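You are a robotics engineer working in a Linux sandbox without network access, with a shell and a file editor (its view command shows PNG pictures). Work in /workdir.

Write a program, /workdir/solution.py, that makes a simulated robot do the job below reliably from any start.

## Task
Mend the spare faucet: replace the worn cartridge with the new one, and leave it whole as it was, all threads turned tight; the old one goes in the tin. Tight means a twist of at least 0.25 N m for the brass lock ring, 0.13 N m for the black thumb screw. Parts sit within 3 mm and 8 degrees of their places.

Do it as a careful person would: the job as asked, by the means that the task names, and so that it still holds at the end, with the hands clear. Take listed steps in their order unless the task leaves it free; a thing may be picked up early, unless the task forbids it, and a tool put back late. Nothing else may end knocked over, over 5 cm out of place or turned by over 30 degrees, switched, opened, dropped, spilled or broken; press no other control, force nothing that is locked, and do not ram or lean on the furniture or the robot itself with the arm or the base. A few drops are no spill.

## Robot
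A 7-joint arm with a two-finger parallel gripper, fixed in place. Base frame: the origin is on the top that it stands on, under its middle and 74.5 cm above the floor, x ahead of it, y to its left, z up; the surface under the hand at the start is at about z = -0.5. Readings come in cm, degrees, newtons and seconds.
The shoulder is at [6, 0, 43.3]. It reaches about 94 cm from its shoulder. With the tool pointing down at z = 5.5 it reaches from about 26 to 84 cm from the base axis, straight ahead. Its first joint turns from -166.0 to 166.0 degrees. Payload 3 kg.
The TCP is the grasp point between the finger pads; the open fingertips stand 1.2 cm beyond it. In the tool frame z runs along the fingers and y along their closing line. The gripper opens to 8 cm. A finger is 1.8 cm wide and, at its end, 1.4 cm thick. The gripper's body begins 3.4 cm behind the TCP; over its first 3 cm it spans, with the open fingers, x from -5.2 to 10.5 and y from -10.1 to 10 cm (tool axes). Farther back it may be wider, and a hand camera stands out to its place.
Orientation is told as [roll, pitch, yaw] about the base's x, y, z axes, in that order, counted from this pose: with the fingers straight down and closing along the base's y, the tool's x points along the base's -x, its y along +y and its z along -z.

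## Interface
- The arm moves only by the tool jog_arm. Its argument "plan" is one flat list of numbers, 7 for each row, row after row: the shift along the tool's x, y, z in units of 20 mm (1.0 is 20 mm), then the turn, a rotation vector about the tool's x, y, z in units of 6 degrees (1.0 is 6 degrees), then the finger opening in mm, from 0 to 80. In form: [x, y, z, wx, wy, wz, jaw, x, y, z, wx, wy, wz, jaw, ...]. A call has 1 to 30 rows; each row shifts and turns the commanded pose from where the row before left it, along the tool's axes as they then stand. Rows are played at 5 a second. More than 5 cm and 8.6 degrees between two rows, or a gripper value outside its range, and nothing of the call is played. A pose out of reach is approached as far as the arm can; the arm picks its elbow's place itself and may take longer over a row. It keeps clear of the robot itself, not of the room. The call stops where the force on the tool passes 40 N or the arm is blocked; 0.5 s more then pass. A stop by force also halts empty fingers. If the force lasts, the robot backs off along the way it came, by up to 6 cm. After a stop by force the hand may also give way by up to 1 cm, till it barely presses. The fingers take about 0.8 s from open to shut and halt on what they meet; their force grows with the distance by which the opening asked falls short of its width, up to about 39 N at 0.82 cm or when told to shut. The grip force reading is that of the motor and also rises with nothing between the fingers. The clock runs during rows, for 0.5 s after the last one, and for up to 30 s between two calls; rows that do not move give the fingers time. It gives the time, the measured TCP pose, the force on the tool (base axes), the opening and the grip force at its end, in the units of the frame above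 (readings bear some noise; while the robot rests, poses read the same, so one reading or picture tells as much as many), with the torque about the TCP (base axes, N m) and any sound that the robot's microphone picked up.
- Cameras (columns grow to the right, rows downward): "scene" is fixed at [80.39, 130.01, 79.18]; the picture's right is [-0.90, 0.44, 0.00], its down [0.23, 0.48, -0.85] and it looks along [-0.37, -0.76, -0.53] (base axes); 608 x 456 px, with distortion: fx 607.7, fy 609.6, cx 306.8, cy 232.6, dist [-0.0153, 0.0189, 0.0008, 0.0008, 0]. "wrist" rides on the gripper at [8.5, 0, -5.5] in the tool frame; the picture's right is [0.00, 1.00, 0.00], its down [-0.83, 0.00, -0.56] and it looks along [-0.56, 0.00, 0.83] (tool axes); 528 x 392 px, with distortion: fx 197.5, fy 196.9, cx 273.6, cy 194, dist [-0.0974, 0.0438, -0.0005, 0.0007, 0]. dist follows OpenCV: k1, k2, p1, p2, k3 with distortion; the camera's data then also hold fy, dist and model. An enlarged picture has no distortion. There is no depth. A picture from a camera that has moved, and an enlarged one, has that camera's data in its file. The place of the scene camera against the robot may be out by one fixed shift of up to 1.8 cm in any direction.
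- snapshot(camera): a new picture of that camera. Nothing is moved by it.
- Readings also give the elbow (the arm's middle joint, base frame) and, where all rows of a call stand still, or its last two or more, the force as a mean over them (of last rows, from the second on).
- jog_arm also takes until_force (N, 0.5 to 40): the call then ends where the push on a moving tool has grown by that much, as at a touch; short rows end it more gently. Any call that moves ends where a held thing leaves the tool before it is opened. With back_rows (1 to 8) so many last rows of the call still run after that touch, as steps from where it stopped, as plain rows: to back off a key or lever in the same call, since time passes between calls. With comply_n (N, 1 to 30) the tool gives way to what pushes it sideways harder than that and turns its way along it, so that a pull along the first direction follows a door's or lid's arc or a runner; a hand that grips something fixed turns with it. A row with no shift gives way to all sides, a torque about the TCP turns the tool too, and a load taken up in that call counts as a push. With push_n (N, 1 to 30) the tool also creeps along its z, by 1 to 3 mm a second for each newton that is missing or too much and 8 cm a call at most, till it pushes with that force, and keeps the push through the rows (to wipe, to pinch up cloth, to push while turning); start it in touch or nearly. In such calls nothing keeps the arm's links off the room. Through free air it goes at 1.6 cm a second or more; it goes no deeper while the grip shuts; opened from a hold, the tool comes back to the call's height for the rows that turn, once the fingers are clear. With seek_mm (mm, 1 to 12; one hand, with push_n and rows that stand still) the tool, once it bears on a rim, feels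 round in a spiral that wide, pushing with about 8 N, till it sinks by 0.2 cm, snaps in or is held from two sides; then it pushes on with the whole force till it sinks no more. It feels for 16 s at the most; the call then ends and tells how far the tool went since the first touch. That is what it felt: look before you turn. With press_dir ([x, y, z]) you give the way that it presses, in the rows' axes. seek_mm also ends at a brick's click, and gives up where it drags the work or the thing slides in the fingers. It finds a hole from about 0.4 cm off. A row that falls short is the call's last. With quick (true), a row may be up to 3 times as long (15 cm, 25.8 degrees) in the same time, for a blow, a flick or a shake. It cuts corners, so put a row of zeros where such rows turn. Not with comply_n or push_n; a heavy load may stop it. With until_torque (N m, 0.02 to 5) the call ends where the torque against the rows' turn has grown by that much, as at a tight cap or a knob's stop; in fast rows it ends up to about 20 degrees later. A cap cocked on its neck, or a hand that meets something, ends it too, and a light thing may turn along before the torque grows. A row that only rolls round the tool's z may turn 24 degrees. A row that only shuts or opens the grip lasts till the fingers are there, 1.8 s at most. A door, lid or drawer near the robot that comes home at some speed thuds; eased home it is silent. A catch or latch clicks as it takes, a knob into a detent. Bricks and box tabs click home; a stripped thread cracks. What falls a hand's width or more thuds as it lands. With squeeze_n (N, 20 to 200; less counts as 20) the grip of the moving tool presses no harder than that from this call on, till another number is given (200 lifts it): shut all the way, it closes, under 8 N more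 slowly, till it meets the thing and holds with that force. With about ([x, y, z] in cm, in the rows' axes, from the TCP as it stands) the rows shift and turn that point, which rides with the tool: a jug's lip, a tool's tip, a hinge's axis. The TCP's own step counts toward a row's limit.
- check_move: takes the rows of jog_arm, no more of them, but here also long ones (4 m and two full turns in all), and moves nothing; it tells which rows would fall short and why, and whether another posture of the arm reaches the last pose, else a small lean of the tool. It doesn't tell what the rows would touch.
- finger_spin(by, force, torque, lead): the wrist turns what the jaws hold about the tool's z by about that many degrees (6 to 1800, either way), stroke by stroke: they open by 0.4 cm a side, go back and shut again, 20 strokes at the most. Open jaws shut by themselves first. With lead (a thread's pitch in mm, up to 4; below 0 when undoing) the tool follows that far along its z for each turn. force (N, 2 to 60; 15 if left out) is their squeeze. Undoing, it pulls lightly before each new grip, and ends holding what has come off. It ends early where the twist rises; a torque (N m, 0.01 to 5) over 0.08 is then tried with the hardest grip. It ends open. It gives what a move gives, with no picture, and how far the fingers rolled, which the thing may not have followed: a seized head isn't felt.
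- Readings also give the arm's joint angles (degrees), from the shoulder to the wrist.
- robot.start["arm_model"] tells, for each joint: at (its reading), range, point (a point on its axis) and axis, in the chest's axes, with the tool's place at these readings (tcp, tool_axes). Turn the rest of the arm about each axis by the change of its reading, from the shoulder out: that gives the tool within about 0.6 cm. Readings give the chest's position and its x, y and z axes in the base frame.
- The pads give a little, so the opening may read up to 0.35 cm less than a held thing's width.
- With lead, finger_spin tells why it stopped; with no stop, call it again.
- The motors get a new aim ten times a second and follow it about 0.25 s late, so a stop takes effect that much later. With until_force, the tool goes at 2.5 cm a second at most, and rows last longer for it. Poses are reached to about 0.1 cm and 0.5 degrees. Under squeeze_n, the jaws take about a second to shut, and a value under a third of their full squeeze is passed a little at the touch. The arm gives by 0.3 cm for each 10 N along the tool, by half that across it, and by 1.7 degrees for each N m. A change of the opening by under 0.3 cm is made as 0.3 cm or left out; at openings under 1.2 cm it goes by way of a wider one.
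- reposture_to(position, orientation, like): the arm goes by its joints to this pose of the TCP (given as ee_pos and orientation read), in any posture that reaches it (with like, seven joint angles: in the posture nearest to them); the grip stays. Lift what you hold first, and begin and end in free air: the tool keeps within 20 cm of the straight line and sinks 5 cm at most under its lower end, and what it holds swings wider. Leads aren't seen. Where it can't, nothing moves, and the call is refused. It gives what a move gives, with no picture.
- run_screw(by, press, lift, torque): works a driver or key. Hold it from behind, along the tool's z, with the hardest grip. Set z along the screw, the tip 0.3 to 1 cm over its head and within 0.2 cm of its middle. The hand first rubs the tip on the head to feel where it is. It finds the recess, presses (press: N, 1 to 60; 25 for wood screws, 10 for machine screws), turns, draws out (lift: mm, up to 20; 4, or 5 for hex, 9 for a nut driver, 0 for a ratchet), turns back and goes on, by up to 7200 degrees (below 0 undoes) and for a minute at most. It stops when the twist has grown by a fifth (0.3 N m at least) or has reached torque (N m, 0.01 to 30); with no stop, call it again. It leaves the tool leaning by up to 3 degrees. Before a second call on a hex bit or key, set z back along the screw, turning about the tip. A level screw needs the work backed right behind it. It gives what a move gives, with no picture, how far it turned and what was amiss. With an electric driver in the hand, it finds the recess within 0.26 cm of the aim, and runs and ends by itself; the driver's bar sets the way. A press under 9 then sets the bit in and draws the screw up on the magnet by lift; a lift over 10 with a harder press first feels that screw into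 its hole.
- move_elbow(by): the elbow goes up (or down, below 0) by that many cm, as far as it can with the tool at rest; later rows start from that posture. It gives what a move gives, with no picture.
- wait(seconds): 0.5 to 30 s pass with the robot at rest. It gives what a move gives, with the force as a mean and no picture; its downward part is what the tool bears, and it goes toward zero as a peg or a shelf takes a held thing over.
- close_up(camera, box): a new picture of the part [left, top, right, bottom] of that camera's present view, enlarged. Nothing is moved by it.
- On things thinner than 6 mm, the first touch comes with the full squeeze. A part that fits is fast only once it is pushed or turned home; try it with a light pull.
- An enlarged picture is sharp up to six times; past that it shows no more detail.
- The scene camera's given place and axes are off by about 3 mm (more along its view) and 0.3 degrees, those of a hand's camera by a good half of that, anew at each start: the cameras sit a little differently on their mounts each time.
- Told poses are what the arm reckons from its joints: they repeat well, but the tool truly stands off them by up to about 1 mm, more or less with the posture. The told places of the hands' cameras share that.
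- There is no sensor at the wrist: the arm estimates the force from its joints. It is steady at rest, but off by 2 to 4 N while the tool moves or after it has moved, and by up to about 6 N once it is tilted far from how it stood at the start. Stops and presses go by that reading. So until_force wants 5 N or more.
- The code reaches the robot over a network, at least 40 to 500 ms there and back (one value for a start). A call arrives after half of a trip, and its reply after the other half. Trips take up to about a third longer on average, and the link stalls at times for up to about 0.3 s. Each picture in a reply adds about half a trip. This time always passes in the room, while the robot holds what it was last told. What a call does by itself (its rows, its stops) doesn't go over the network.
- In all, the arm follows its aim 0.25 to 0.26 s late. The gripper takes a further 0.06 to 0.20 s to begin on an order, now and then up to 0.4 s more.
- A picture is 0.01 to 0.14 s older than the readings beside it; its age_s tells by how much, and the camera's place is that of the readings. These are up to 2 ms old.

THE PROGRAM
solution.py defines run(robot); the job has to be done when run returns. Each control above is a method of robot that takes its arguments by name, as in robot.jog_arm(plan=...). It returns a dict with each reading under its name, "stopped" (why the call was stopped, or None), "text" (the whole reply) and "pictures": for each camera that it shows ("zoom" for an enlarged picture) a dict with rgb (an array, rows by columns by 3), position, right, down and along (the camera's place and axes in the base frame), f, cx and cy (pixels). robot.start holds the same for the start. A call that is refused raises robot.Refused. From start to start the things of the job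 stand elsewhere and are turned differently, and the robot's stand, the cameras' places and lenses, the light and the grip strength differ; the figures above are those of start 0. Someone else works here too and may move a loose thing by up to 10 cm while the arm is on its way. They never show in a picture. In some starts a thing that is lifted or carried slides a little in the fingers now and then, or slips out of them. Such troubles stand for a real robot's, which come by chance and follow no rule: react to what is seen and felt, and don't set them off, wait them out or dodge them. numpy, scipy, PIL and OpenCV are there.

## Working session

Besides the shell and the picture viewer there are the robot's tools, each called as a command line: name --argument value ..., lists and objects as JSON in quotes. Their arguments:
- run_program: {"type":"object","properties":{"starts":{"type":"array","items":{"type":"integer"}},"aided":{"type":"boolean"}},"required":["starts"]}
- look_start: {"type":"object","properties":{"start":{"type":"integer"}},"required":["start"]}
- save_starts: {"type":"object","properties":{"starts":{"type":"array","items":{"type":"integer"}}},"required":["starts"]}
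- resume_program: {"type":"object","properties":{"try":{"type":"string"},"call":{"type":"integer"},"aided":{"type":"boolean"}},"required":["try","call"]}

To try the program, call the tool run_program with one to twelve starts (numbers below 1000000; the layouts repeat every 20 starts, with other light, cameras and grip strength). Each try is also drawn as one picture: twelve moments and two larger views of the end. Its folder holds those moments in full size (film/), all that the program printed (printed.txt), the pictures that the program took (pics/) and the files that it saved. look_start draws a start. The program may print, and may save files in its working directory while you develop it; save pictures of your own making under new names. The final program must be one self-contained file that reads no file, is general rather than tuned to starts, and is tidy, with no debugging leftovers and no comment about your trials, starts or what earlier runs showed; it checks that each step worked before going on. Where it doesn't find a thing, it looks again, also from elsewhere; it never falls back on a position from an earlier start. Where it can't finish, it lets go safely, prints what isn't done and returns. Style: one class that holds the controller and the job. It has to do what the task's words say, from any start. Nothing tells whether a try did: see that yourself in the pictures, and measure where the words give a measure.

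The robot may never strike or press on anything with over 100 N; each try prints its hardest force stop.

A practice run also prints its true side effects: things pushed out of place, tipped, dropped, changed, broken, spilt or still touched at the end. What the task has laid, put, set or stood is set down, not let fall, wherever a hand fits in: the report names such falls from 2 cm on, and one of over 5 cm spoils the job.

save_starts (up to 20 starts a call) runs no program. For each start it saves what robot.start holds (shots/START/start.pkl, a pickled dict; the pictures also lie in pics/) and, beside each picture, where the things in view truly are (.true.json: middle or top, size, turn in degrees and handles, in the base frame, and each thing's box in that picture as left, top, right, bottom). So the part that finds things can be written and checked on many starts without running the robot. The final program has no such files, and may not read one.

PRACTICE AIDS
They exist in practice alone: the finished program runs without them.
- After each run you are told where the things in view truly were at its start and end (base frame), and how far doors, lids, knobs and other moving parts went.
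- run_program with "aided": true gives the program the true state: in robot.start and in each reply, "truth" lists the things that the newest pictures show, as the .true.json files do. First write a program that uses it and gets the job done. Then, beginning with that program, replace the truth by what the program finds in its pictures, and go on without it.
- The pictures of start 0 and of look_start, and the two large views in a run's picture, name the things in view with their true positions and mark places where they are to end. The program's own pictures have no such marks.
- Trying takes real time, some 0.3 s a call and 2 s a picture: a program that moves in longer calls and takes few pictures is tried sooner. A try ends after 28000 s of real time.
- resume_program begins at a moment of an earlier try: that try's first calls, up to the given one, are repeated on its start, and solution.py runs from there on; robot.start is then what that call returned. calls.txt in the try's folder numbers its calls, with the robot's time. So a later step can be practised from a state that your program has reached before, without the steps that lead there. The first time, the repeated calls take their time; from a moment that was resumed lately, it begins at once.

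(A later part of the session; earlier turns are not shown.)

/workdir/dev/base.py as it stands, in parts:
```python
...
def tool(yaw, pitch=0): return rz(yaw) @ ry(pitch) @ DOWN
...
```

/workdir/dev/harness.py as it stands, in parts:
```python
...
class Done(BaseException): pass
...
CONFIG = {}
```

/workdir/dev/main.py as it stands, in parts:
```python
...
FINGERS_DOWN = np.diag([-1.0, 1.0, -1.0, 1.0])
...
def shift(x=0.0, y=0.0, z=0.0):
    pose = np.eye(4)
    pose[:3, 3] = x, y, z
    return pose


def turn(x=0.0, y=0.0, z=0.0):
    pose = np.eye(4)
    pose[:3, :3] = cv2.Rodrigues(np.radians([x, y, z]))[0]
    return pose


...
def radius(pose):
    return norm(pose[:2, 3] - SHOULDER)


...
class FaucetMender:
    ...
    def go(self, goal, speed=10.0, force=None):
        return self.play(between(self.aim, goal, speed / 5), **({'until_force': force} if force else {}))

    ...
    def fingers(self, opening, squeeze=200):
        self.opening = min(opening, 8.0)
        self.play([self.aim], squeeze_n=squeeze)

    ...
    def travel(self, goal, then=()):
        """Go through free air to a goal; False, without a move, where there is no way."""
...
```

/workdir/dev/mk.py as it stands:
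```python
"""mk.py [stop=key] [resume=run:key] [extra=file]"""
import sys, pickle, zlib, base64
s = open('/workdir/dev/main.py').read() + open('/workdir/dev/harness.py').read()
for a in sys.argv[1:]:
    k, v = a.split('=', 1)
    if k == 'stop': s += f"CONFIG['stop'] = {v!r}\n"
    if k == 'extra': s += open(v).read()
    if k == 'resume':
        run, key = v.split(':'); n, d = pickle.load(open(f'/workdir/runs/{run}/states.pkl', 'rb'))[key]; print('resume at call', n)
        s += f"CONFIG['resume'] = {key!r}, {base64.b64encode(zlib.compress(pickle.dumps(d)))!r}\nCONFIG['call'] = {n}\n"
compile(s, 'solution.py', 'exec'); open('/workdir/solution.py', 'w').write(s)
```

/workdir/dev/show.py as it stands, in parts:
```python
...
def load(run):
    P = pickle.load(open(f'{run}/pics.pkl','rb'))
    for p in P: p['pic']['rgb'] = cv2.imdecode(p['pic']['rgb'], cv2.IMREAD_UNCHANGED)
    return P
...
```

```bash
cd /workdir && cut -c1-220 runs/033_start23/log.txt | grep -v "MISS.*lost" | head -110
```

```text
0 0s ==== survey elbow []
10 14s board [42.17 34.29] 128.928 [28.87 59.24] [42.2 34.3 -0.2] -141.0 [60.0, 29.2, 0.8]
15 24s see #6 faucet lost 0.585 err [ 0.15  0.01 -0.55] tilt 0.0/0 yaw -0.2  1.9s
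19 29s see #7 faucet room 0.573 err [-0.05  0.13 -0.65] tilt 0.2/0 yaw -0.4  1.5s
23 38s see #8 faucet room 0.641 err [-0.05  0.01 -0.3 ] tilt 0.2/0 yaw 0.3  1.6s
27 44s see #9 faucet room 0.57 err [-0.01  0.1  -0.48] tilt 0.3/0 yaw -0.3  1.5s
30 48s elbow -30.5 -14.1 [ 0.01  0.   -0.05] 1.2
32 50s see #10 faucet room 0.571 err [ 0.1  -0.03 -0.41] tilt 0.2/0 yaw -0.4  1.6s
35 55s elbow -26.3 -11.1 [-0.02  0.05 -0.01] 1.2
37 57s see #11 faucet room 0.547 err [ 0.   -0.09 -0.51] tilt 0.2/0 yaw -0.1  1.4s
41 62s see #12 faucet room 0.569 err [ 0.04 -0.08 -0.76] tilt 0.3/0 yaw -0.1  1.6s
48 81s PRESS lever -0.171 1 F-141 L0/1 N-27
48 81s CAL 0.97 floor 0.394 [0.2, 10.1] err [ 0.04 -0.04  0.  ] tilt 0.0/0 [0.04 0.05 0.24] [ 0.02  0.04 -0.07]
52 84s tin #13 True ('err [-0.06 -0.28  0.13] tilt 0.0/None yaw -0.3', array([ 9.14, 11.4 ])) [11.2, 8.8]
62 94s see #17 new lost 0.64 err [0.33 0.23 0.14] tilt 0.0/0 yaw -5.5  0.9s
67 111s approach 440 wrist -14 lean 0 gap [0.5] at [ 5.44 13.38] r 37 0.2s
70 117s SURVEY 0.978 floor 0.27 [0.2, 10.1]
70 117s ==== remove lever elbow [-4.  8.  8.]
74 123s elbow -20.2 -5.9 [-0.02  0.01  0.04] 1.3
76 125s see #19 faucet room 0.524 err [ 0.04 -0.02 -0.04] tilt 0.0/0 yaw 0.0  1.5s
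80 132s   stroke screw 1.993 44.1 [ 0.   -0.04  0.01] [-2.0, 0.2, 1.3] -36.0 F-141 L0/0 N-27
86 140s   stroke screw 2.044 17.2 [-0.02 -0.05  0.02] [-1.3, 0.7, 1.8] 9.0 F-141 L0/1 N-27
92 151s   stroke screw 2.044 16.6 [-0.01 -0.04  0.02] [-0.4, 0.6, 0.6] -132.0 F-141 L0/2 N-27
98 162s   stroke screw 2.034 16.8 [-0.   -0.03  0.04] [-0.5, 0.8, 1.0] 89.0 F-141 L0/2 N-27
104 172s   stroke screw 2.034 21.3 [ 0.02 -0.05  0.02] [-1.0, 0.2, 1.2] -51.0 F-141 L0/2 N-27
111 184s   stroke screw 2.044 16.8 [ 0.03 -0.05  0.  ] [-0.5, 1.0, -0.2] 169.0 F-141 L0/2 N-27
118 196s   stroke screw 2.044 16.7 [-0.03 -0.01 -0.01] [-1.4, 0.4, 0.9] 28.0 F-141 L0/2 N-27
125 207s   stroke screw 2.013 21.2 [-0.02 -0.03  0.01] [-1.9, 0.5, 0.4] -112.0 F-141 L0/2 N-27
134 220s elbow 37.1 25.4 [-0.03 -0.01 -0.05] 1.2
135 221s elbow 25.4 11.5 [ 0.04 -0.01  0.11] 1.2
136 224s approach 78 wrist 47 lean 0 gap [1.7] at [-5.32 -0.07] r 50 0.1s
137 224s see #20 faucet room 0.516 err [ 0.09 -0.03 -0.05] tilt 0.0/0 yaw -0.8  1.3s
140 230s grip lever 3.628 44.3 [-0.    0.02 -0.08] [-0.8, 1.1, 1.1] -141.0 F-141 L0/2 N-27
144 235s see #22 lever hand 0.442 err [ 0.06 -0.06 -0.13] tilt 1.6/2 yaw 0.1 chg [-0.05 -0.01  0.06] [-0.2  1.6 -0.9] 0.4s
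146 235s heard thud
146 235s STOP stopped in row 7: the held thing left the tool; the commanded pose is   -0.12 -101.0
146 238s !! SETBACK a part slipped out of the fingers ['remove', 'park', 'set_down', 'approach', 'approach', 'travel', 'play'] [23.7, 13.8, 19.7, 152.6, -14.6, 15.2, -101.0]
147 238s !! MOVED screw [35.6 -4.1  1.9] [30.9 -4.1  0.6] 180 tool [34.15 30.12 16.4 ]
151 244s elbow 33.5 18.4 [-0.03 -0.02 -0.03] 1.6
152 245s elbow 18.4 7.3 [0.01 0.02 0.03] 1.1
155 247s see #24 lever lost 0.367 err [-0.07 -0.04  0.39] tilt 0.0/176 yaw -178.3  1.6s
155 247s ==== remove dome elbow [-10.   8.   2.]
159 259s approach 468 wrist -4 lean 0 gap [0.76] at [-5.35 -0.06] r 50 0.2s
160 259s see #25 faucet room 0.584 err [ 0.05 -0.11 -0.05] tilt 0.0/0 yaw -0.2  1.1s
163 265s grip dome 5.151 43.3 [-0.04  0.03 -0.06] [-0.6, 0.3, 0.4] -141.0 F-141 L169/176 N-27
164 265s heard pop
167 271s see #27 dome hand 0.442 err [-0.04 -0.06 -0.19] tilt 0.7/0 chg [-0.05  0.02  0.15] [-0.2 -0.7 -0. ] 0.4s
170 281s approach 192 wrist -27 lean 1 gap [1.52] at [ 9.42 17.37] r 35 0.2s
171 281s see #28 dome hand 0.484 err [ 0.02 -0.07 -0.13] tilt 0.2/1 chg [-0.   -0.02 -0.02] [-0.   0.1  0. ] 0.4s
174 286s release dome room dz -0.16 [-1.1, -1.9, 3.8] tilt 0 F-141 L169/176 N-27
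178 288s see #29 dome room 0.478 err [0.05 0.01 0.01] tilt 0.0/0  0.4s
178 288s ==== remove ring elbow [ 0. 12. 10.]
183 296s see #30 faucet room 0.558 err [-0.02 -0.02 -0.06] tilt 0.0/0 yaw -0.3  0.9s
187 303s   stroke ring 4.517 44.0 [-0.01 -0.01  0.07] [-0.8, -0.5, 0.8] 58.0 F-141 L169/176 N-27
193 311s   stroke ring 4.558 16.9 [-0.04  0.03  0.04] [-2.5, -2.7, 1.2] 102.0 F-141 L169/176 N-27
199 321s   stroke ring 4.527 17.6 [-0.05 -0.01  0.05] [-1.9, -3.8, 2.0] -43.0 F-141 L169/176 N-27
205 334s   stroke ring 4.558 16.9 [-0.   -0.01  0.05] [-1.4, 1.9, 0.6] 178.0 F-141 L169/176 N-27
211 344s   stroke ring 4.558 17.3 [-0.01  0.01  0.09] [-1.3, 0.5, 0.7] 38.0 F-141 L169/176 N-27
218 355s   stroke ring 4.507 17.3 [-0.01  0.01  0.05] [-0.4, -0.4, 1.6] -104.0 F-141 L169/176 N-27
227 370s approach 468 wrist -4 lean 0 gap [1.29] at [-5.28 -0.02] r 50 0.2s
228 370s see #31 faucet room 0.555 err [ 0.03 -0.06 -0.06] tilt 0.0/0 yaw -0.4  1.2s
231 376s grip ring 4.486 44.6 [-0.06 -0.01  0.09] [0.6, -0.7, 1.6] 115.0 F-141 L169/176 N-27
235 382s see #33 ring hand 0.557 err [-0.01 -0.01 -0.24] tilt 0.3/0 chg [-0.08  0.04  0.23] [ 0.3 -0.1  0. ] 0.4s
238 392s approach 72 wrist -63 lean 0 gap [1.61] at [ 9.4  -8.59] r 60 0.1s
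239 392s see #34 ring hand 0.595 err [ 0.1  -0.03 -0.26] tilt 0.5/0 chg [-0.01 -0.04  0.02] [-0.1 -0.4 -0. ] 0.3s
242 396s release ring room dz -0.249 [-1.3, -0.8, 1.1] tilt 0 F-141 L169/176 N-27
246 399s see #35 ring room 0.525 err [-0.04 -0.14 -0.  ] tilt 0.0/0  0.4s
246 399s ==== discard worn elbow [-10.  10.   5.]
250 404s approach 52 wrist -44 lean 0 gap [2.93] at [-5.34 -0.01] r 50 0.1s
251 404s see #36 faucet room 0.623 err [ 0.06 -0.01 -0.06] tilt 0.0/0 yaw -0.5  1.1s
254 410s grip worn 0.93 43.9 [-0.05  0.05  0.03] [0.0, -0.3, 0.8] -141.0 F-141 L169/176 N-27
257 417s see #37 worn hand 0.643 err [ 0.03 -0.05 -0.27] tilt 0.8/0 yaw -0.4 chg [-0.1  -0.    0.15] [ 0.3  0.7 -0. ] 0.5s
260 420s elbow 18.3 8.7 [0.02 0.11 0.06] 1.0
261 424s approach 40 wrist -7 lean 1 gap [6.31] at [  3.77 -19.97] r 70 0.1s
262 424s see #38 worn hand 0.638 err [ 0.02 -0.02 -0.23] tilt 0.1/1 yaw -0.3 chg [0.01 0.01 0.03] [-0.1  0.  -0. ] 0.4s
263 424s tin #39 True ('err [-0.01 -0.11  0.01] tilt 0.0/None yaw 0.8', array([ 9.22, 11.59])) [11.2, 8.8]
266 431s release worn room dz -0.251 [-1.2, 0.4, 1.6] tilt 1 F-141 L169/176 N-27
270 434s see #40 worn room 0.547 err [ 0.07 -0.16  0.04] tilt 0.0/0 yaw -0.2  0.4s
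270 434s ==== fit new elbow [-2.  5.  2.]
274 441s approach 52 wrist 102 lean 0 gap [2.93] at [-3.58 23.51] r 26 0.1s
275 441s see #41 new room 0.661 err [ 0.03 -0.02  0.04] tilt 0.0/0 yaw -0.9  0.4s
278 446s grip new 0.93 43.8 [-0.05  0.01  0.04] [-0.8, -0.5, 1.1] -79.0 F-141 L169/176 N-28
280 448s MISS #42 new hand 0.234 err [-0.14 -0.07  1.81] tilt 1.3/0 yaw 0.1 chg [-0.07 -0.01  0.07] [-0.2 -1.3 -0. ] 0.4s
281 448s see #43 new hand 0.619 err [ 0.03 -0.01 -0.01] tilt 0.7/0 yaw 0.2 chg [ 0.01 -0.02  1.89] [ 0.1  0.7 -0.1] 0.4s
283 448s STOP stopped in row 1: the held thing left the tool; the commanded pose is   -0.12 -45.9
283 449s !! SETBACK a part slipped out of the fingers ['fit', 'insert', 'reach', 'approach', 'approach', 'travel', 'play'] [19.7, 26.6, 2.9, 154.2, -122.7, 1.6, -45.9]
287 453s check would fall short: row 1, 2, 3, 4 (row 1: joint 5, 6 at its end (1 is at the shoulder); short by 1.3 cm and 2.0 degrees; another po
288 453s check would fall short: row 1, 2, 3, 4 (row 1: joint 5, 6 at its end (1 is at the shoulder); short by 1.3 cm and 2.0 degrees; another po
289 453s check would fall short: row 1, 2, 3, 4 (row 1: joint 5, 6 at its end (1 is at the shoulder); short by 1.3 cm and 2.0 degrees; another po
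290 453s check would fall short: row 1, 2, 3, 4 (row 1: joint 5, 6 at its end (1 is at the shoulder); short by 3.8 cm and 1.0 degrees; another po
291 453s check would fall short: row 1, 2, 3, 4, 5, 6 (row 1: joint 5, 6 at its end (1 is at the shoulder); short by 1.3 cm and 2.0 degrees; anot
292 453s check would fall short: row 1, 2, 3, 4, 5, 6 (row 1: joint 5, 6 at its end (1 is at the shoulder); short by 1.3 cm and 2.0 degrees; anot
293 453s check would fall short: row 1, 2, 3, 4, 5, 6 (row 1: joint 5, 6 at its end (1 is at the shoulder); short by 1.3 cm and 2.0 degrees; anot
294 453s check would fall short: row 1, 2, 3, 4, 5, 6 (row 1: joint 5, 6 at its end (1 is at the shoulder); short by 3.8 cm and 1.0 degrees; anot
295 453s check would fall short: row 1, 2, 3 (row 1: joint 5, 6 at its end (1 is at the shoulder); short by 1.3 cm and 2.0 degrees; another postu
296 453s check would fall short: row 1, 2, 3 (row 1: joint 5, 6 at its end (1 is at the shoulder); short by 1.3 cm and 2.0 degrees; another postu
297 453s check would fall short: row 1, 2, 3 (row 1: joint 5, 6 at its end (1 is at the shoulder); short by 1.3 cm and 2.0 degrees; another postu
298 453s check would fall short: row 1, 2, 3 (row 1: joint 5, 6 at its end (1 is at the shoulder); short by 3.8 cm and 1.0 degrees; another postu
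299 453s check would fall short: row 1, 2, 3, 4 (row 1: joint 5, 6 at its end (1 is at the shoulder); short by 1.3 cm and 2.0 degrees; another po
300 453s check would fall short: row 1, 2, 3, 4 (row 1: joint 5, 6 at its end (1 is at the shoulder); short by 1.3 cm and 2.0 degrees; another po
301 453s check would fall short: row 1, 2, 3, 4 (row 1: joint 5, 6 at its end (1 is at the shoulder); short by 1.3 cm and 2.0 degrees; another po
302 453s check would fall short: row 1, 2, 3, 4 (row 1: joint 5, 6 at its end (1 is at the shoulder); short by 3.8 cm and 1.0 degrees; another po
303 453s check would fall short: row 1, 2, 3, 4, 5, 6 (row 1: joint 5, 6 at its end (1 is at the shoulder); short by 1.3 cm and 2.0 degrees; anot
304 453s check would fall short: row 1, 2, 3, 4, 5, 6 (row 1: joint 5, 6 at its end (1 is at the shoulder); short by 1.3 cm and 2.0 degrees; anot
305 453s check would fall short: row 1, 2, 3, 4, 5, 6 (row 1: joint 5, 6 at its end (1 is at the shoulder); short by 1.3 cm and 2.0 degrees; anot
306 453s check would fall short: row 1, 2, 3, 4, 5, 6 (row 1: joint 5, 6 at its end (1 is at the shoulder); short by 3.8 cm and 1.0 degrees; anot
307 453s check would fall short: row 1, 2, 3 (row 1: joint 5, 6 at its end (1 is at the shoulder); short by 1.3 cm and 2.0 degrees; another postu
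308 453s check would fall short: row 1, 2, 3 (row 1: joint 5, 6 at its end (1 is at the shoulder); short by 1.3 cm and 2.0 degrees; another postu
309 453s check would fall short: row 1, 2, 3 (row 1: joint 5, 6 at its end (1 is at the shoulder); short by 1.3 cm and 2.0 degrees; another postu
310 453s check would fall short: row 1, 2, 3 (row 1: joint 5, 6 at its end (1 is at the shoulder); short by 3.8 cm and 1.0 degrees; another postu
```

View /workdir/runs/033_start23/film.png

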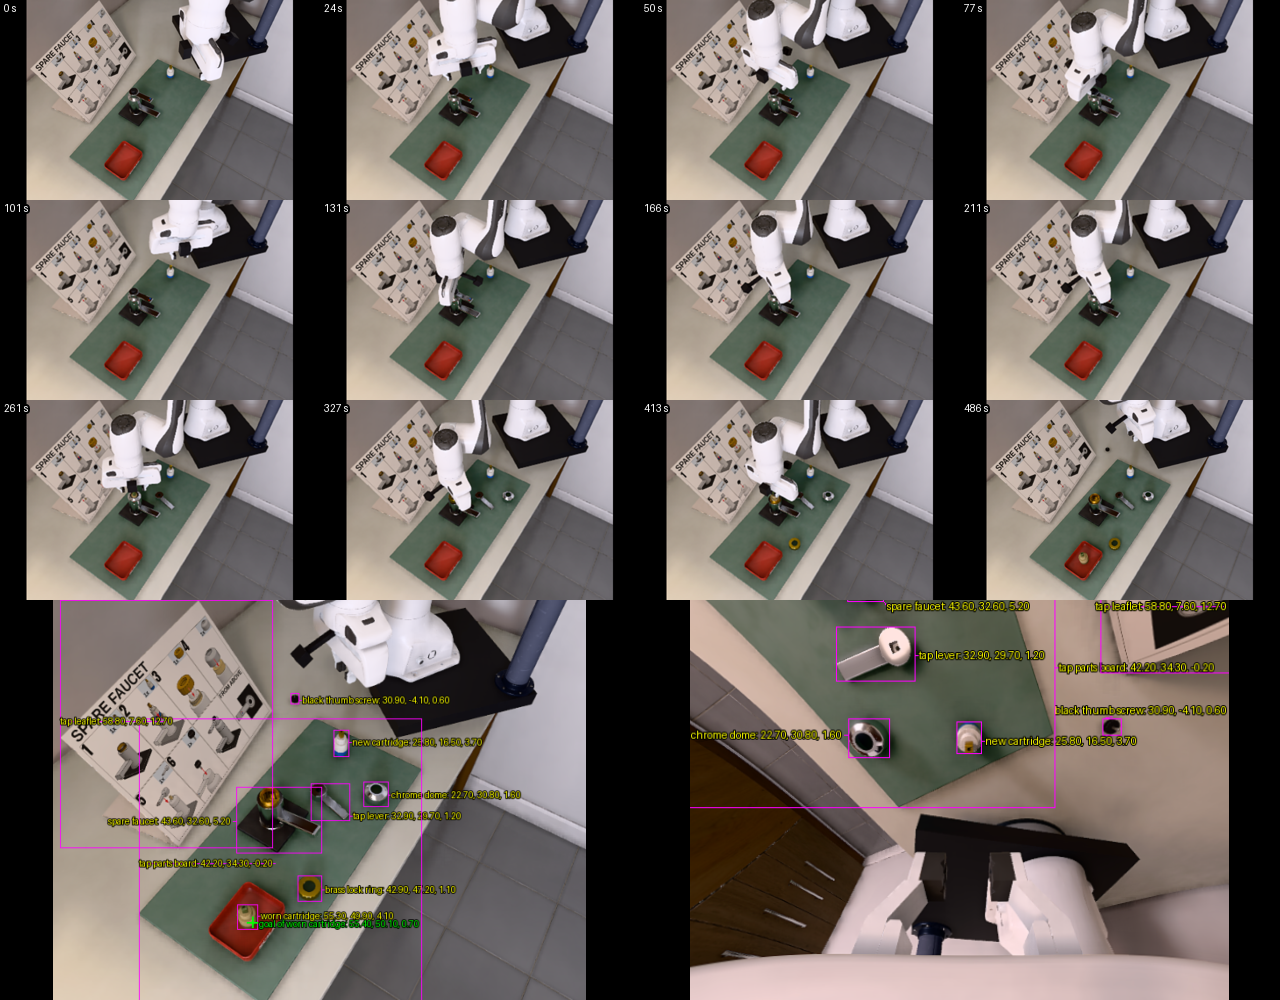

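```bash
cd /workdir && python3 - <<'E'
import pickle
J=pickle.load(open('runs/033_start23/joints.pkl','rb'))
for j in J:
    if 270<=j[0]<=287: print(j)
E
grep -n "!!\|====\|STOP\|heard\|SURVEY\|END" runs/033_start29/log.txt | cut -c1-200; grep -h "!!\|SURVEY\|END" runs/033_start25/log.txt runs/033_start33/log.txt | cut -c1-250
```

```text
(271, 'jog_arm', [38.1, 52.4, 8.3, 87.8, -9.3, 40.0, -33.4], [28.9, 19.5, 56.1], [55.26, 49.72, 11.6], [0.2, -0.7, 83.6])
(273, 'jog_arm', [35.4, 18.1, -12.0, 163.1, -75.0, -3.7, -87.4], [21.2, 8.7, 70.81], [28.03, 18.3, 11.7], [0.1, 0.2, -173.6])
(274, 'jog_arm', [27.6, 22.6, -5.4, 156.7, -113.3, -2.5, -50.4], [23.8, 8.42, 69.3], [26.09, 16.69, 10.41], [-0.1, -0.2, -173.7])
(276, 'jog_arm', [26.9, 22.5, -4.4, 156.7, -116.6, -1.8, -51.6], [23.81, 8.29, 69.4], [25.82, 16.48, 10.43], [0.0, 0.1, -169.0])
(277, 'jog_arm', [15.8, 30.9, 6.9, 151.9, -127.0, 4.5, -42.2], [28.11, 7.29, 66.21], [25.79, 16.47, 6.81], [0.0, 0.1, -169.1])
(278, 'jog_arm', [15.8, 30.9, 6.9, 151.9, -127.0, 4.5, -42.2], [28.11, 7.29, 66.21], [25.78, 16.46, 6.81], [0.0, 0.1, -169.1])
(279, 'jog_arm', [19.7, 26.6, 2.9, 154.2, -122.7, 1.6, -45.9], [26.09, 7.7, 67.91], [25.74, 16.45, 8.65], [0.0, 0.1, -169.1])
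(283, 'jog_arm', [19.7, 26.6, 2.9, 154.2, -122.7, 1.6, -45.9], [26.09, 7.7, 67.91], [25.76, 16.44, 8.64], [0.0, 0.1, -169.1])
(284, 'jog_arm', [19.7, 26.6, 2.9, 154.2, -122.7, 1.6, -45.9], [26.09, 7.7, 67.91], [25.75, 16.44, 8.63], [0.0, 0.1, -169.1])
(285, 'jog_arm', [76.4, 21.3, -51.3, 158.9, -112.8, -18.0, -49.8], [16.09, 14.31, 70.91], [25.78, 16.52, 14.66], [-0.1, 0.2, -169.2])
(286, 'jog_arm', [76.3, 21.4, -51.2, 158.9, -113.0, -18.0, -49.8], [16.09, 14.31, 70.91], [25.76, 16.46, 14.64], [0.0, 0.1, -169.1])
1:0 0s ==== survey elbow []
24:76 135s SURVEY 0.956 floor 0.49 [0.4, 10.1]
25:76 135s ==== remove lever elbow [-4. 12. 11.]
49:170 294s ==== remove dome elbow [-6. 11. 10.]
53:179 310s heard pop
59:193 334s ==== remove ring elbow [ 2. 11. 11.]
76:256 441s ==== discard worn elbow [-9. 11.  5.]
86:279 476s ==== fit new elbow [1. 5. 2.]
104:312 528s ==== fit ring elbow [-16.   2.  -2.]
124:341 571s ==== tighten ring elbow [-4.  8. -2.]
131:368 618s STOP stopped in row 25: the torque grew by the amount asked; the commanded   -0.17 -29.3
138:414 688s STOP stopped in row 3: the torque grew by the amount asked; the commanded p  -0.32 -131.7
143:446 718s STOP stopped in row 5: the torque grew by the amount asked; the commanded p  -0.43 -129.2
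151:487 767s ==== fit dome elbow [-7.  7.  0.]
166:516 809s heard snap
168:517 813s ==== fit lever elbow [-1.  9. -1.]
207:640 1038s !! SETBACK the faucet part cannot be made out from nearby ['fit', 'insert', 'reach'] [-1.1, 12.6, 7.8, 153.2, -7.2, 14.6, 95.4]
212:651 1056s !! MOVED lever [37.8 11.2  7.2] [37.6 11.2  1.8] 0 tool [39.53 13.79  7.61]
213:651 1056s !! MOVED screw [39.6 13.8  7.7] [39.3 13.8  2.3] 0 tool [39.53 13.79  7.61]
217:666 1082s !! SETBACK something is in the way ['fit', 'take', 'pick', 'reach', 'approach', 'approach', 'travel'] [21.9, 28.0, -4.2, 155.6, -23.2, -4.0, -13.0]
218:672 1091s !! SETBACK something is in the way ['fit', 'take', 'pick', 'reach', 'approach', 'approach', 'travel'] [22.0, 28.0, -4.4, 155.5, -23.8, -4.0, -12.4]
219:678 1099s !! SETBACK something is in the way ['fit', 'take', 'pick', 'reach', 'approach', 'approach', 'travel'] [21.9, 28.1, -4.5, 155.4, -24.3, -3.9, -12.0]
220:684 1107s !! SETBACK something is in the way ['fit', 'take', 'pick', 'reach', 'approach', 'approach', 'travel'] [21.5, 28.0, -4.2, 155.4, -25.0, -3.9, -11.6]
221:690 1115s !! SETBACK something is in the way ['fit', 'take', 'pick', 'reach', 'approach', 'approach', 'travel'] [13.1, 30.0, 2.1, 159.8, -16.0, -18.5, -23.9]
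222:690 1115s ==== get_clear elbow [-2. 12.  2.]
223:692 1118s END {'new': (0.07, 0), 'ring': (0.06, 0), 'dome': (0.05, 0), 'lever': (-11.41, 0), 'screw': (-11.41, 0)} lever yaw 138.0 new yaw -1.0 worn [-0.5 -0.3  3.4] faucet -4.0
69 136s SURVEY 1.027 floor 0.33 [0.2, 10.6]
568 1037s END {'new': (0.13, 0), 'ring': (0.01, 0), 'dome': (0.02, 0), 'lever': (0.05, 0), 'screw': (-0.0, 0)} lever yaw -1.0 new yaw -1.0 worn [ 0.  -0.5  3.7] faucet 0.0
72 125s SURVEY 0.983 floor 0.37 [0.4, 10.3]
302 488s !! SETBACK a part slipped out of the fingers ['fit', 'insert', 'reach', 'approach', 'approach', 'travel', 'play'] [21.9, 34.9, 10.5, 116.5, -12.1, 29.4, -36.8]
682 1010s END {'new': (0.01, 0), 'ring': (-0.08, 0), 'dome': (-0.09, 0), 'lever': (-0.02, 0), 'screw': (-0.14, 0)} lever yaw -1.0 new yaw 0.0 worn [0.1 0.1 3.5] faucet 
```

```bash
cd /workdir && awk '/==== fit dome/{f=1} f' runs/033_start29/log.txt | cut -c1-200 | head -40
```

```text
487 767s ==== fit dome elbow [-7.  7.  0.]
491 776s approach 468 wrist -63 lean 0 gap [0.96] at [ 8.7  -8.58] r 51 0.2s
492 776s see #56 dome room 0.621 err [-0.06 -0.04 -0.01] tilt 0.0/0  0.5s
495 782s grip dome 5.135 33.0 [-0.    0.01 -0.09] [-0.2, 1.9, 1.8] 145.0 F-173 L93/0 N-1
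497 784s see #57 dome hand 0.504 err [-0.01 -0.06 -0.17] tilt 0.7/0 chg [-0.07 -0.03  0.14] [ 0.2 -0.7  0. ] 0.4s
500 789s approach 18 wrist -3 lean 1 gap [1.07] at [-5.15  0.06] r 41 0.1s
501 789s see #58 faucet room 0.541 err [-0.05  0.01 -0.07] tilt 0.0/0 yaw -0.2  0.9s
502 789s see #59 dome hand 0.443 err [ 0.08  0.04 -0.14] tilt 0.4/1 chg [-0.05 -0.01 -0.  ] [-0.2 -0.3 -0. ] 0.4s
503 792s   steer True h 5.283 off [ 0.05 -0.03] [-0.1, 1.9, -0.5] tilt 1
504 792s see #60 dome hand 0.457 err [ 0.04  0.06 -0.13] tilt 0.2/1 chg [ 0.03 -0.02  0.03] [0.1 0.4 0. ] 0.5s
505 794s   steer True h 2.586 off [ 0.04 -0.03] [-0.8, 2.2, -1.1] tilt 1
506 796s   steer True h 2.197 off [-0.1   0.04] [-0.7, 2.3, -0.4] tilt 1
507 800s   steer False h -0.003 off [ 0.06 -0.04] [-0.5, 1.3, 3.8] tilt 0
507 800s release dome faucet dz -0.003 [-0.5, 1.3, 3.8] tilt 0 F-173 L93/0 N-1
514 807s approach 36 wrist 4 lean 0 gap [3.01] at [-5.18  0.03] r 41 0.0s
516 809s heard snap
517 813s PRESS dome 0.039 0 F-173 L93/0 N-1
517 813s ==== fit lever elbow [-1.  9. -1.]
521 823s approach 78 wrist -69 lean 0 gap [1.64] at [ 8.68 13.29] r 30 0.1s
522 823s see #61 lever room 0.413 err [ 0.1  -0.02 -0.03] tilt 0.0/0 yaw 1.7  0.5s
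525 828s grip lever 3.629 33.3 [ 0.12 -0.1  -0.09] [-0.4, 2.6, 0.4] -80.0 F-173 L93/0 N-1
527 830s see #62 lever hand 0.459 err [ 0.3  -0.02 -0.2 ] tilt 0.3/0 yaw 0.0 chg [-0.2  -0.05  0.21] [-0.3  0.1  1.7] 0.5s
531 836s MISS #63 faucet room 0.271 err [-0.06 -0.09 -0.08] tilt 0.0/0 yaw -0.1  0.8s
534 842s elbow -19.1 -3.5 [ 0.01  0.13 -0.06] 1.4
537 845s MISS #65 faucet lost 0.138 err [-2.06 -2.92 -0.03] tilt 0.0/0 yaw -15.2  1.2s
538 845s MISS #66 faucet lost 0.106 err [ 6.07 -2.67 -0.03] tilt 0.0/0 yaw -47.2  1.3s
543 853s MISS #68 faucet lost 0.115 err [ -1.24 -10.11  -0.03] tilt 0.0/0 yaw -152.6  1.3s
544 853s MISS #69 faucet lost 0.158 err [-0.4   0.86 -0.03] tilt 0.0/0 yaw -63.8  1.3s
549 865s MISS #71 faucet lost 0.073 err [-1.28  3.94 -0.03] tilt 0.0/0 yaw -128.1  1.3s
550 865s MISS #72 faucet lost 0.12 err [ 2.37 -0.54 -0.03] tilt 0.0/0 yaw 23.4  1.3s
555 874s see #74 faucet lost 0.479 err [-0.    0.07 -0.03] tilt 0.0/0 yaw -0.5  1.4s
559 887s MISS #75 faucet room 0.236 err [-0.03 -0.1  -0.03] tilt 0.0/0 yaw -0.0  0.8s
564 894s MISS #77 faucet lost 0.147 err [-3.64 -8.92 -0.03] tilt 0.0/0 yaw 150.0  1.3s
565 894s MISS #78 faucet lost 0.102 err [ 6.11 -2.66 -0.03] tilt 0.0/0 yaw -47.6  1.3s
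570 903s MISS #80 faucet lost 0.118 err [-3.9  -6.16 -0.03] tilt 0.0/0 yaw 14.6  1.3s
571 903s MISS #81 faucet lost 0.118 err [-0.19  1.1  -0.03] tilt 0.0/0 yaw -85.5  1.3s
576 915s MISS #83 faucet lost 0.099 err [ 3.34 -2.82 -0.03] tilt 0.0/0 yaw 5.5  1.3s
577 915s MISS #84 faucet lost 0.067 err [-1.14  4.59 -0.03] tilt 0.0/0 yaw -131.8  1.4s
582 924s see #86 faucet lost 0.49 err [ 0.01  0.1  -0.03] tilt 0.0/0 yaw -0.8  1.4s
586 937s MISS #87 faucet room 0.249 err [-0.04 -0.05 -0.03] tilt 0.0/0 yaw 0.0  0.8s
```

```bash
cd /workdir && python3 dev/show.py runs/033_start29 "[61,62,63,64,65,74]" 3 500; sed -n 86,150p runs/033_start29/log.txt | cut -c1-170;  sed -n 205,217p runs/033_start29/log.txt | cut -c1-170; python3 - <<'E'
import pickle
J=pickle.load(open('runs/033_start29/joints.pkl','rb'))
for j in J:
    if 279<=j[0]<=300 or 660<j[0]<670: print(j)
E
```

```text
279 476s ==== fit new elbow [1. 5. 2.]
283 487s approach 52 wrist 33 lean 0 gap [1.08] at [-8.79 18.57] r 23 0.1s
284 487s see #45 new room 0.623 err [ 0.04 -0.03 -0.02] tilt 0.0/0 yaw 1.7  0.4s
287 492s grip new 0.941 33.3 [-0.01 -0.05  0.07] [-0.6, 2.4, 1.5] 164.0 F-170 L90/0 N-26
289 493s see #46 new hand 0.658 err [ 0.01  0.06 -0.19] tilt 0.5/0 yaw 0.7 chg [-0.11 -0.02  0.22] [-0.4  0.3 -0. ] 0.4s
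292 498s elbow 37.2 27.3 [-0.03 -0.1   0.03] 1.3
293 499s elbow 27.3 16.2 [-0.01 -0.01 -0.04] 1.2
294 501s approach 4 wrist -43 lean 1 gap [6.29] at [-5.17 -0.04] r 41 0.1s
295 501s see #47 faucet room 0.63 err [-0.01  0.01 -0.07] tilt 0.0/0 yaw -0.1  0.7s
296 501s see #48 new hand 0.632 err [ 0.09  0.06 -0.2 ] tilt 0.5/0 yaw 0.9 chg [-0.04  0.01  0.04] [ 0.1  0.6 -0. ] 0.4s
297 504s   steer True h 4.784 off [-0.03  0.  ] [0.7, 1.9, 0.6] tilt 1
298 504s see #49 new hand 0.617 err [ 0.11  0.04 -0.2 ] tilt 0.3/1 yaw 0.8 chg [-0.02 -0.01 -0.04] [ 0.1  0.1 -0. ] 0.3s
299 506s   steer True h 3.854 off [-0.02 -0.01] [-1.4, 2.3, 2.2] tilt 1
300 507s   steer True h 3.544 off [-0.02 -0.01] [-0.7, 2.5, 2.2] tilt 1
301 509s   steer False h 2.624 off [ 0.06 -0.04] [-0.1, 2.4, 0.2] tilt 1
302 514s release new faucet dz -0.186 [-2.4, 1.1, 2.0] tilt 0 F-170 L90/0 N-1
309 522s approach 4 wrist -43 lean 0 gap [1.61] at [-5.18 -0.17] r 41 0.0s
312 528s PRESS new 0.006 0 F-170 L90/0 N-1
312 528s ==== fit ring elbow [-16.   2.  -2.]
316 532s elbow 22.9 22.8 [ 0.09 -0.01 -0.03] 1.4
317 534s elbow 22.8 22.9 [0.01 0.08 0.03] 1.4
318 535s elbow 22.9 22.9 [0. 0. 0.] 1.5
319 536s elbow 22.9 22.9 [0. 0. 0.] 1.4
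320 538s elbow 22.9 22.9 [0. 0. 0.] 1.4
321 545s approach 468 wrist -77 lean 0 gap [1.63] at [ 0.61 11.34] r 30 0.3s
322 545s see #50 ring room 0.513 err [-0.12 -0.   -0.  ] tilt 0.0/0  0.4s
325 550s grip ring 4.486 33.0 [0.02 0.07 0.07] [-1.0, 1.6, 1.1] 180.0 F-170 L90/0 N-1
327 552s see #51 ring hand 0.562 err [ 0.04 -0.03 -0.25] tilt 0.7/0 chg [-0.17 -0.03  0.24] [ 0.2 -0.6  0. ] 0.3s
330 556s elbow 28.5 16.7 [0.02 0.02 0.11] 1.3
331 559s approach 18 wrist -3 lean 1 gap [1.07] at [-5.28 -0.01] r 41 0.1s
332 559s see #52 faucet room 0.538 err [-0.05  0.02 -0.07] tilt 0.0/0 yaw 0.4  0.8s
333 559s see #53 ring hand 0.556 err [ 0.06  0.1  -0.26] tilt 0.5/1 chg [ 0.04  0.02 -0.04] [ 0.1  0.4 -0. ] 0.3s
334 561s   steer True h 5.059 off [-0.02 -0.04] [0.4, 1.5, 0.0] tilt 1
335 561s see #54 ring hand 0.552 err [ 0.12  0.05 -0.26] tilt 0.0/1 chg [-0.05 -0.03  0.02] [ 0.  -0.1  0. ] 0.3s
336 564s   steer True h 1.845 off [0.07 0.04] [-0.2, 1.7, -0.1] tilt 1
337 565s   steer True h 1.535 off [ 0.03 -0.03] [0.7, 1.9, 0.2] tilt 1
338 568s   steer False h 0.166 off [0.05 0.03] [2.7, 4.7, 0.9] tilt 0
338 568s release ring faucet dz 0.166 [2.7, 4.7, 0.9] tilt 0 F-170 L90/0 N0
341 571s ==== tighten ring elbow [-4.  8. -2.]
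345 576s elbow 35.7 26.8 [-0.05  0.12 -0.01] 1.3
346 578s elbow 26.8 17.3 [ 0.03 -0.07 -0.02] 1.2
348 580s see #55 faucet room 0.546 err [-0.07  0.05 -0.07] tilt 0.0/0 yaw -0.3  0.8s
352 587s   stroke ring 4.57 18.2 [0.02 0.03 0.02] [2.3, 1.4, 1.0] -116.0 F-170 L90/0 N0
359 602s   stroke ring 4.444 19.6 [-0.    0.02 -0.05] [-0.8, 2.6, 1.5] 54.0 F-170 L90/0 N0
366 617s   stroke ring 4.528 18.9 [ 0.02  0.06 -0.01] [-0.4, 1.6, 1.6] -137.0 F-170 L90/0 N-1
368 618s STOP stopped in row 25: the torque grew by the amount asked; the commanded   -0.17 -29.3
379 636s   twist -0.186
383 640s   stroke ring 4.528 32.9 [-0.03 -0.07 -0.01] [0.5, -3.3, 1.6] 58.0 F-170 L90/0 N-1
393 648s   twist -0.199 0.234
398 655s   stroke ring 4.486 19.5 [0.02 0.05 0.02] [0.5, -1.0, 1.6] 34.0 F-170 L90/0 N-1
405 673s   stroke ring 4.528 20.0 [0.06 0.03 0.05] [0.8, 1.7, 0.4] -157.0 F-170 L90/0 N-1
412 687s   stroke ring 4.528 19.9 [0.01 0.05 0.06] [0.8, 0.5, -0.4] 13.0 F-170 L90/0 N-1
414 688s STOP stopped in row 3: the torque grew by the amount asked; the commanded p  -0.32 -131.7
425 699s   twist -0.184
429 704s   stroke ring 4.486 33.0 [ 0.01  0.02 -0.01] [0.2, 0.6, 3.5] -3.0 F-170 L90/0 N-1
439 712s   twist -0.156 0.236
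444 718s   stroke ring 4.528 17.8 [0.07 0.03 0.02] [-0.1, 1.9, -0.8] -28.0 F-170 L90/0 N-1
446 718s STOP stopped in row 5: the torque grew by the amount asked; the commanded p  -0.43 -129.2
457 730s   twist -0.153
461 735s   stroke ring 4.528 33.3 [-0.1   0.03  0.05] [0.3, 0.3, 1.0] -47.0 F-170 L90/0 N-1
470 743s   twist 0.38 0.267
475 750s   stroke ring 4.444 32.9 [-0.01  0.07  0.06] [-3.1, 1.5, 1.2] -53.0 F-171 L91/0 N-1
478 752s   twist 0.36 0.267
484 761s approach 36 wrist -3 lean 0 gap [2.16] at [-5.12 -0.01] r 41 0.1s
487 767s PRESS ring 0.016 0 F-173 L93/0 N-1
636 1025s see #110 faucet lost 0.463 err [ 0.01  0.1  -0.03] tilt 0.0/0 yaw -0.7  1.5s
640 1038s MISS #111 faucet room 0.255 err [-0.03 -0.09 -0.03] tilt 0.0/0 yaw 0.1  0.8s
640 1038s !! SETBACK the faucet part cannot be made out from nearby ['fit', 'insert', 'reach'] [-1.1, 12.6, 7.8, 153.2, -7.2, 14.6, 95.4]
643 1040s see #113 lever hand 0.523 err [-0.06 -0.37 -0.25] tilt 0.3/1 yaw -0.1 chg [-0.08 -0.02  0.03] [-0.2 -0.2  0.5] 0.5s
646 1047s elbow 32.4 22.8 [ 0.05 -0.01  0.  ] 1.2
647 1048s elbow 22.8 12.7 [ 0.03 -0.03  0.01] 1.3
649 1055s release lever lost dz 0.0 [-1.0, 5.0, 1.4] tilt 1 F-173 L139/1 N-1
651 1056s !! MOVED lever [37.8 11.2  7.2] [37.6 11.2  1.8] 0 tool [39.53 13.79  7.61]
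651 1056s !! MOVED screw [39.6 13.8  7.7] [39.3 13.8  2.3] 0 tool [39.53 13.79  7.61]
660 1065s MISS #115 lever lost 0.326 err [11.19 -3.54 -0.02] tilt 0.0/0 yaw -110.1  1.9s
661 1065s MISS #116 lever lost 0.117 err [32.27 12.32 -0.58] tilt 21.0/0 yaw 62.6  1.7s
662 1065s see #117 lever lost 0.579 err [-0.08  0.22 -0.02] tilt 0.0/0 yaw -0.7  1.7s
666 1082s !! SETBACK something is in the way ['fit', 'take', 'pick', 'reach', 'approach', 'approach', 'travel'] [21.9, 28.0, -4.2, 155.6, -23.2, -4.0, -13.0]
(280, 'jog_arm', [8.6, 40.2, 7.7, 111.7, -10.1, 28.0, -30.8], [32.21, 5.1, 62.12], [64.47, 17.54, 11.75], [-0.2, -0.6, 54.2])
(282, 'jog_arm', [-9.1, 10.4, -2.3, 170.4, -26.4, -1.1, -58.9], [19.59, -2.5, 72.9], [35.61, -2.0, 13.71], [-0.1, -0.1, 74.0])
(283, 'jog_arm', [-39.9, 21.7, 14.5, 161.6, -117.8, 6.0, 17.6], [21.99, -10.69, 69.71], [29.17, -1.55, 10.42], [-0.1, 0.0, 73.9])
(285, 'jog_arm', [-40.7, 21.7, 14.7, 161.9, -119.6, 6.2, 18.4], [21.8, -10.92, 69.69], [28.68, -1.67, 10.41], [-0.1, 0.0, 74.4])
(286, 'jog_arm', [-44.8, 31.4, 18.4, 157.4, -128.2, 12.0, 25.4], [24.23, -14.5, 66.2], [28.7, -1.73, 6.87], [-0.1, 0.0, 74.4])
(287, 'jog_arm', [-44.8, 31.4, 18.4, 157.4, -128.2, 12.1, 25.4], [24.23, -14.5, 66.2], [28.69, -1.73, 6.88], [-0.1, 0.0, 74.4])
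(288, 'jog_arm', [-43.1, 26.4, 17.0, 159.6, -124.3, 9.0, 22.4], [23.1, -12.7, 68.08], [28.68, -1.72, 8.73], [-0.1, 0.0, 74.4])
(291, 'jog_arm', [-34.5, 12.5, 37.2, 152.9, -27.0, 18.6, 18.3], [19.7, -3.39, 72.71], [46.7, 5.59, 18.07], [-0.9, -0.3, 9.5])
(292, 'reposture_to', [-23.2, 10.7, 27.3, 153.6, -18.7, 17.3, 11.9], [19.5, -1.71, 73.0], [46.67, 5.49, 18.1], [-0.6, -0.4, 9.6])
(293, 'reposture_to', [-10.8, 9.8, 16.2, 153.9, -11.7, 16.6, 6.9], [19.38, -0.21, 73.1], [46.66, 5.48, 18.06], [-0.6, -0.4, 9.6])
(294, 'jog_arm', [-10.8, 9.8, 16.3, 153.9, -11.8, 16.6, 6.9], [19.38, -0.21, 73.1], [46.67, 5.47, 18.06], [-0.6, -0.4, 9.6])
(297, 'jog_arm', [-11.2, 10.2, 16.5, 154.1, -11.3, 15.7, 6.4], [19.6, -0.29, 73.0], [46.66, 5.44, 17.82], [-0.2, -0.7, 9.5])
(299, 'jog_arm', [-9.6, 12.1, 14.3, 153.9, -14.6, 13.7, 9.1], [20.62, -0.42, 72.5], [46.62, 5.48, 16.85], [-0.5, -1.0, 9.6])
(300, 'jog_arm', [-9.2, 12.7, 13.8, 153.8, -15.2, 13.2, 9.5], [20.9, -0.4, 72.42], [46.62, 5.48, 16.54], [-0.5, -1.0, 9.6])
(664, 'jog_arm', [7.2, -15.9, 17.3, 162.4, 8.0, 32.9, -36.9], [4.6, 2.3, 75.91], [39.39, 13.97, 27.44], [-0.3, 0.1, 54.1])
(665, 'jog_arm', [14.0, 17.4, 3.5, 159.2, -21.8, 3.6, -15.2], [22.69, 4.72, 70.99], [39.4, 13.95, 12.46], [-0.3, 0.1, 54.3])
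(666, 'jog_arm', [21.9, 28.0, -4.2, 155.6, -23.2, -4.0, -13.0], [26.69, 7.69, 67.3], [39.45, 13.95, 7.81], [-0.4, 0.1, 54.3])
(667, 'jog_arm', [21.7, 28.0, -4.1, 155.6, -23.2, -3.9, -13.0], [26.71, 7.59, 67.3], [39.43, 13.94, 7.82], [-0.4, 0.1, 54.3])
(668, 'jog_arm', [10.5, 14.2, 7.3, 160.2, -20.1, 6.1, -16.7], [21.19, 3.91, 71.91], [39.42, 13.92, 13.88], [-0.3, 0.1, 54.3])
(669, 'jog_arm', [10.5, 14.2, 7.3, 160.1, -20.1, 6.1, -16.7], [21.19, 3.91, 71.91], [39.43, 13.93, 13.86], [-0.3, 0.1, 54.3])
```

View /workdir/m1.png

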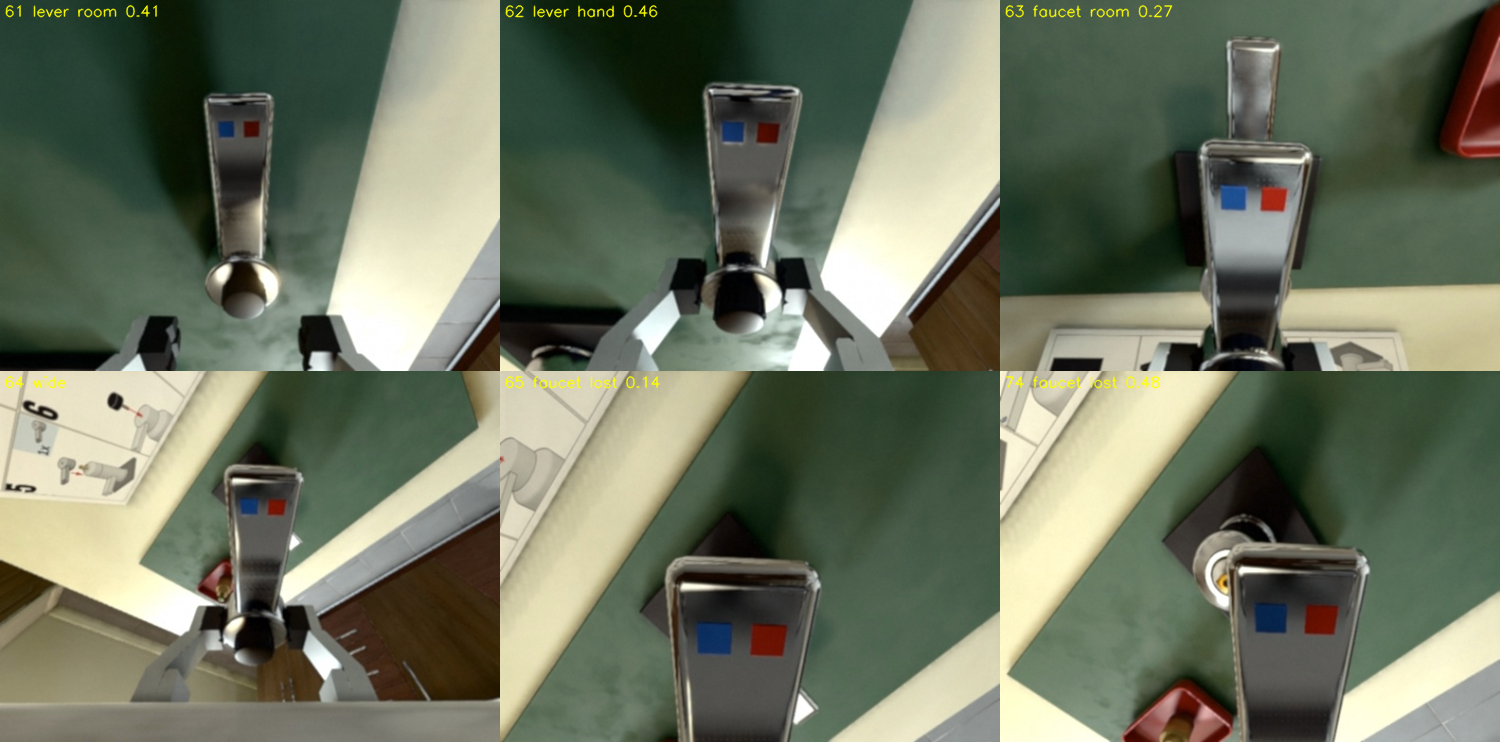

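```bash
cd /workdir && for r in runs/02[5-9]_* runs/033_*; do n=$(grep -c "^[0-9]* [0-9]*s grip" $r/log.txt); s=$(grep -B8 "slipped out" $r/log.txt | grep "s grip\|slipped" | cut -c1-32 | tr '\n' '|'); echo "$(basename $r) grips=$n $s"; done; grep -A12 "slipped out" runs/033_start33/log.txt | cut -c1-170
```

```text
025_start14 grips=0 
025_start20 grips=0 
025_start32 grips=0 
026_start20 grips=0 
027_start20 grips=0 
028_start14 grips=8 
028_start20 grips=9 
028_start21 grips=8 
028_start22 grips=9 
028_start23 grips=4 
028_start24 grips=6 
028_start25 grips=2 
028_start26 grips=8 
028_start27 grips=8 
028_start28 grips=4 
028_start29 grips=4 
028_start30 grips=8 
029_start23 grips=6 
029_start24 grips=8 
029_start25 grips=5 260 480s grip new 0.967 39.3 [-0|264 484s !! SETBACK a part slipp|
029_start28 grips=8 
029_start29 grips=7 
029_start31 grips=9 192 319s grip ring 4.497 41.2 [0|194 324s !! SETBACK a part slipp|
029_start32 grips=7 
029_start33 grips=5 
029_start35 grips=8 
029_start36 grips=8 
029_start37 grips=9 
029_start38 grips=8 
033_start23 grips=5 140 230s grip lever 3.628 44.3 [|146 238s !! SETBACK a part slipp|278 446s grip new 0.93 43.8 [-0.|283 449s !! SETBACK a part slipp|
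033_start25 grips=8 
033_start29 grips=8 
033_start33 grips=9 298 484s grip ring 4.477 44.1 [-|302 488s !! SETBACK a part slipp|
302 488s !! SETBACK a part slipped out of the fingers ['fit', 'insert', 'reach', 'approach', 'approach', 'travel', 'play'] [21.9, 34.9, 10.5, 116.5, -12.1, 29.4, -36.8]
310 494s see #49 ring lost 0.587 err [ 0.   -0.06  0.  ] tilt 0.0/0  0.4s
314 508s approach 468 wrist -13 lean 0 gap [1.68] at [ -6.26 -13.88] r 60 0.3s
315 508s see #50 ring room 0.59 err [-0.08 -0.16 -0.  ] tilt 0.0/0  0.4s
318 513s grip ring 4.518 43.6 [ 0.04 -0.03  0.07] [1.3, -0.5, -2.4] -117.0 F-143 L-45/0 N0
320 514s see #51 ring hand 0.643 err [-0.   -0.02 -0.22] tilt 0.5/0 chg [-0.15 -0.02  0.16] [-0.1 -0.5  0. ] 0.4s
323 519s approach 18 wrist 20 lean 1 gap [0.88] at [-5.47 -0.03] r 46 0.1s
324 519s see #52 faucet room 0.623 err [ 0.01 -0.03 -0.03] tilt 0.0/0 yaw 0.7  1.0s
325 519s see #53 ring hand 0.601 err [-0.02 -0.   -0.22] tilt 0.1/1 chg [ 0.02 -0.01 -0.  ] [-0.1 -0.2  0. ] 0.4s
326 521s   steer True h 5.115 off [-0.02 -0.02] [1.3, -0.1, -3.3] tilt 1
327 521s see #54 ring hand 0.597 err [-0.02  0.03 -0.23] tilt 0.3/1 chg [-0.02 -0.01  0.02] [-0.  -0.1  0. ] 0.4s
328 524s   steer True h 1.745 off [-0.03  0.08] [0.3, -0.6, -1.5] tilt 1
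329 525s   steer True h 1.577 off [ 0.01 -0.08] [0.2, -0.2, -2.3] tilt 1
```

```bash
cd /workdir && cat > dev/x4.py <<'E'
def hook(j):
    j.fingers(2.0)
    spot = j.board @ shift(8, -3)
    print('r', radius(spot))
    spot = j.board @ shift(9, 14)
    print('r', radius(spot))
    # tool x along -board y (away from the base) or toward it
    for yaw, leans in ((90, (0, 40, 50, 60, 70, 78)), (-90, (-20, -30, -40, -50, -60))):
        base = spot @ turn(z=yaw)
        j.travel(base @ shift(z=20) @ FINGERS_DOWN)
        for lean in leans:
            g = base @ turn(y=lean) @ FINGERS_DOWN
            top = 12 if lean < 0 else 7
            try:
                j.go(shift(z=top) @ g, 6)
                ok = j.go(g, 1.0, 7)
                print(lean, ok, round(j.tool[2, 3] - j.floor, 2), np.degrees(np.arccos(-j.tool[2, 2])).round(1), j.state['contact_force'], j.state['moment'], j.state['joint angles'])
                j.go(shift(z=top) @ g, 6)
            except RuntimeError as e: print(lean, e)
        j.go(base @ shift(z=20) @ FINGERS_DOWN)
    raise Done()
CONFIG['remove lever'] = hook
E
python3 dev/mk.py extra=dev/x4.py
```

```text
(no output)
```

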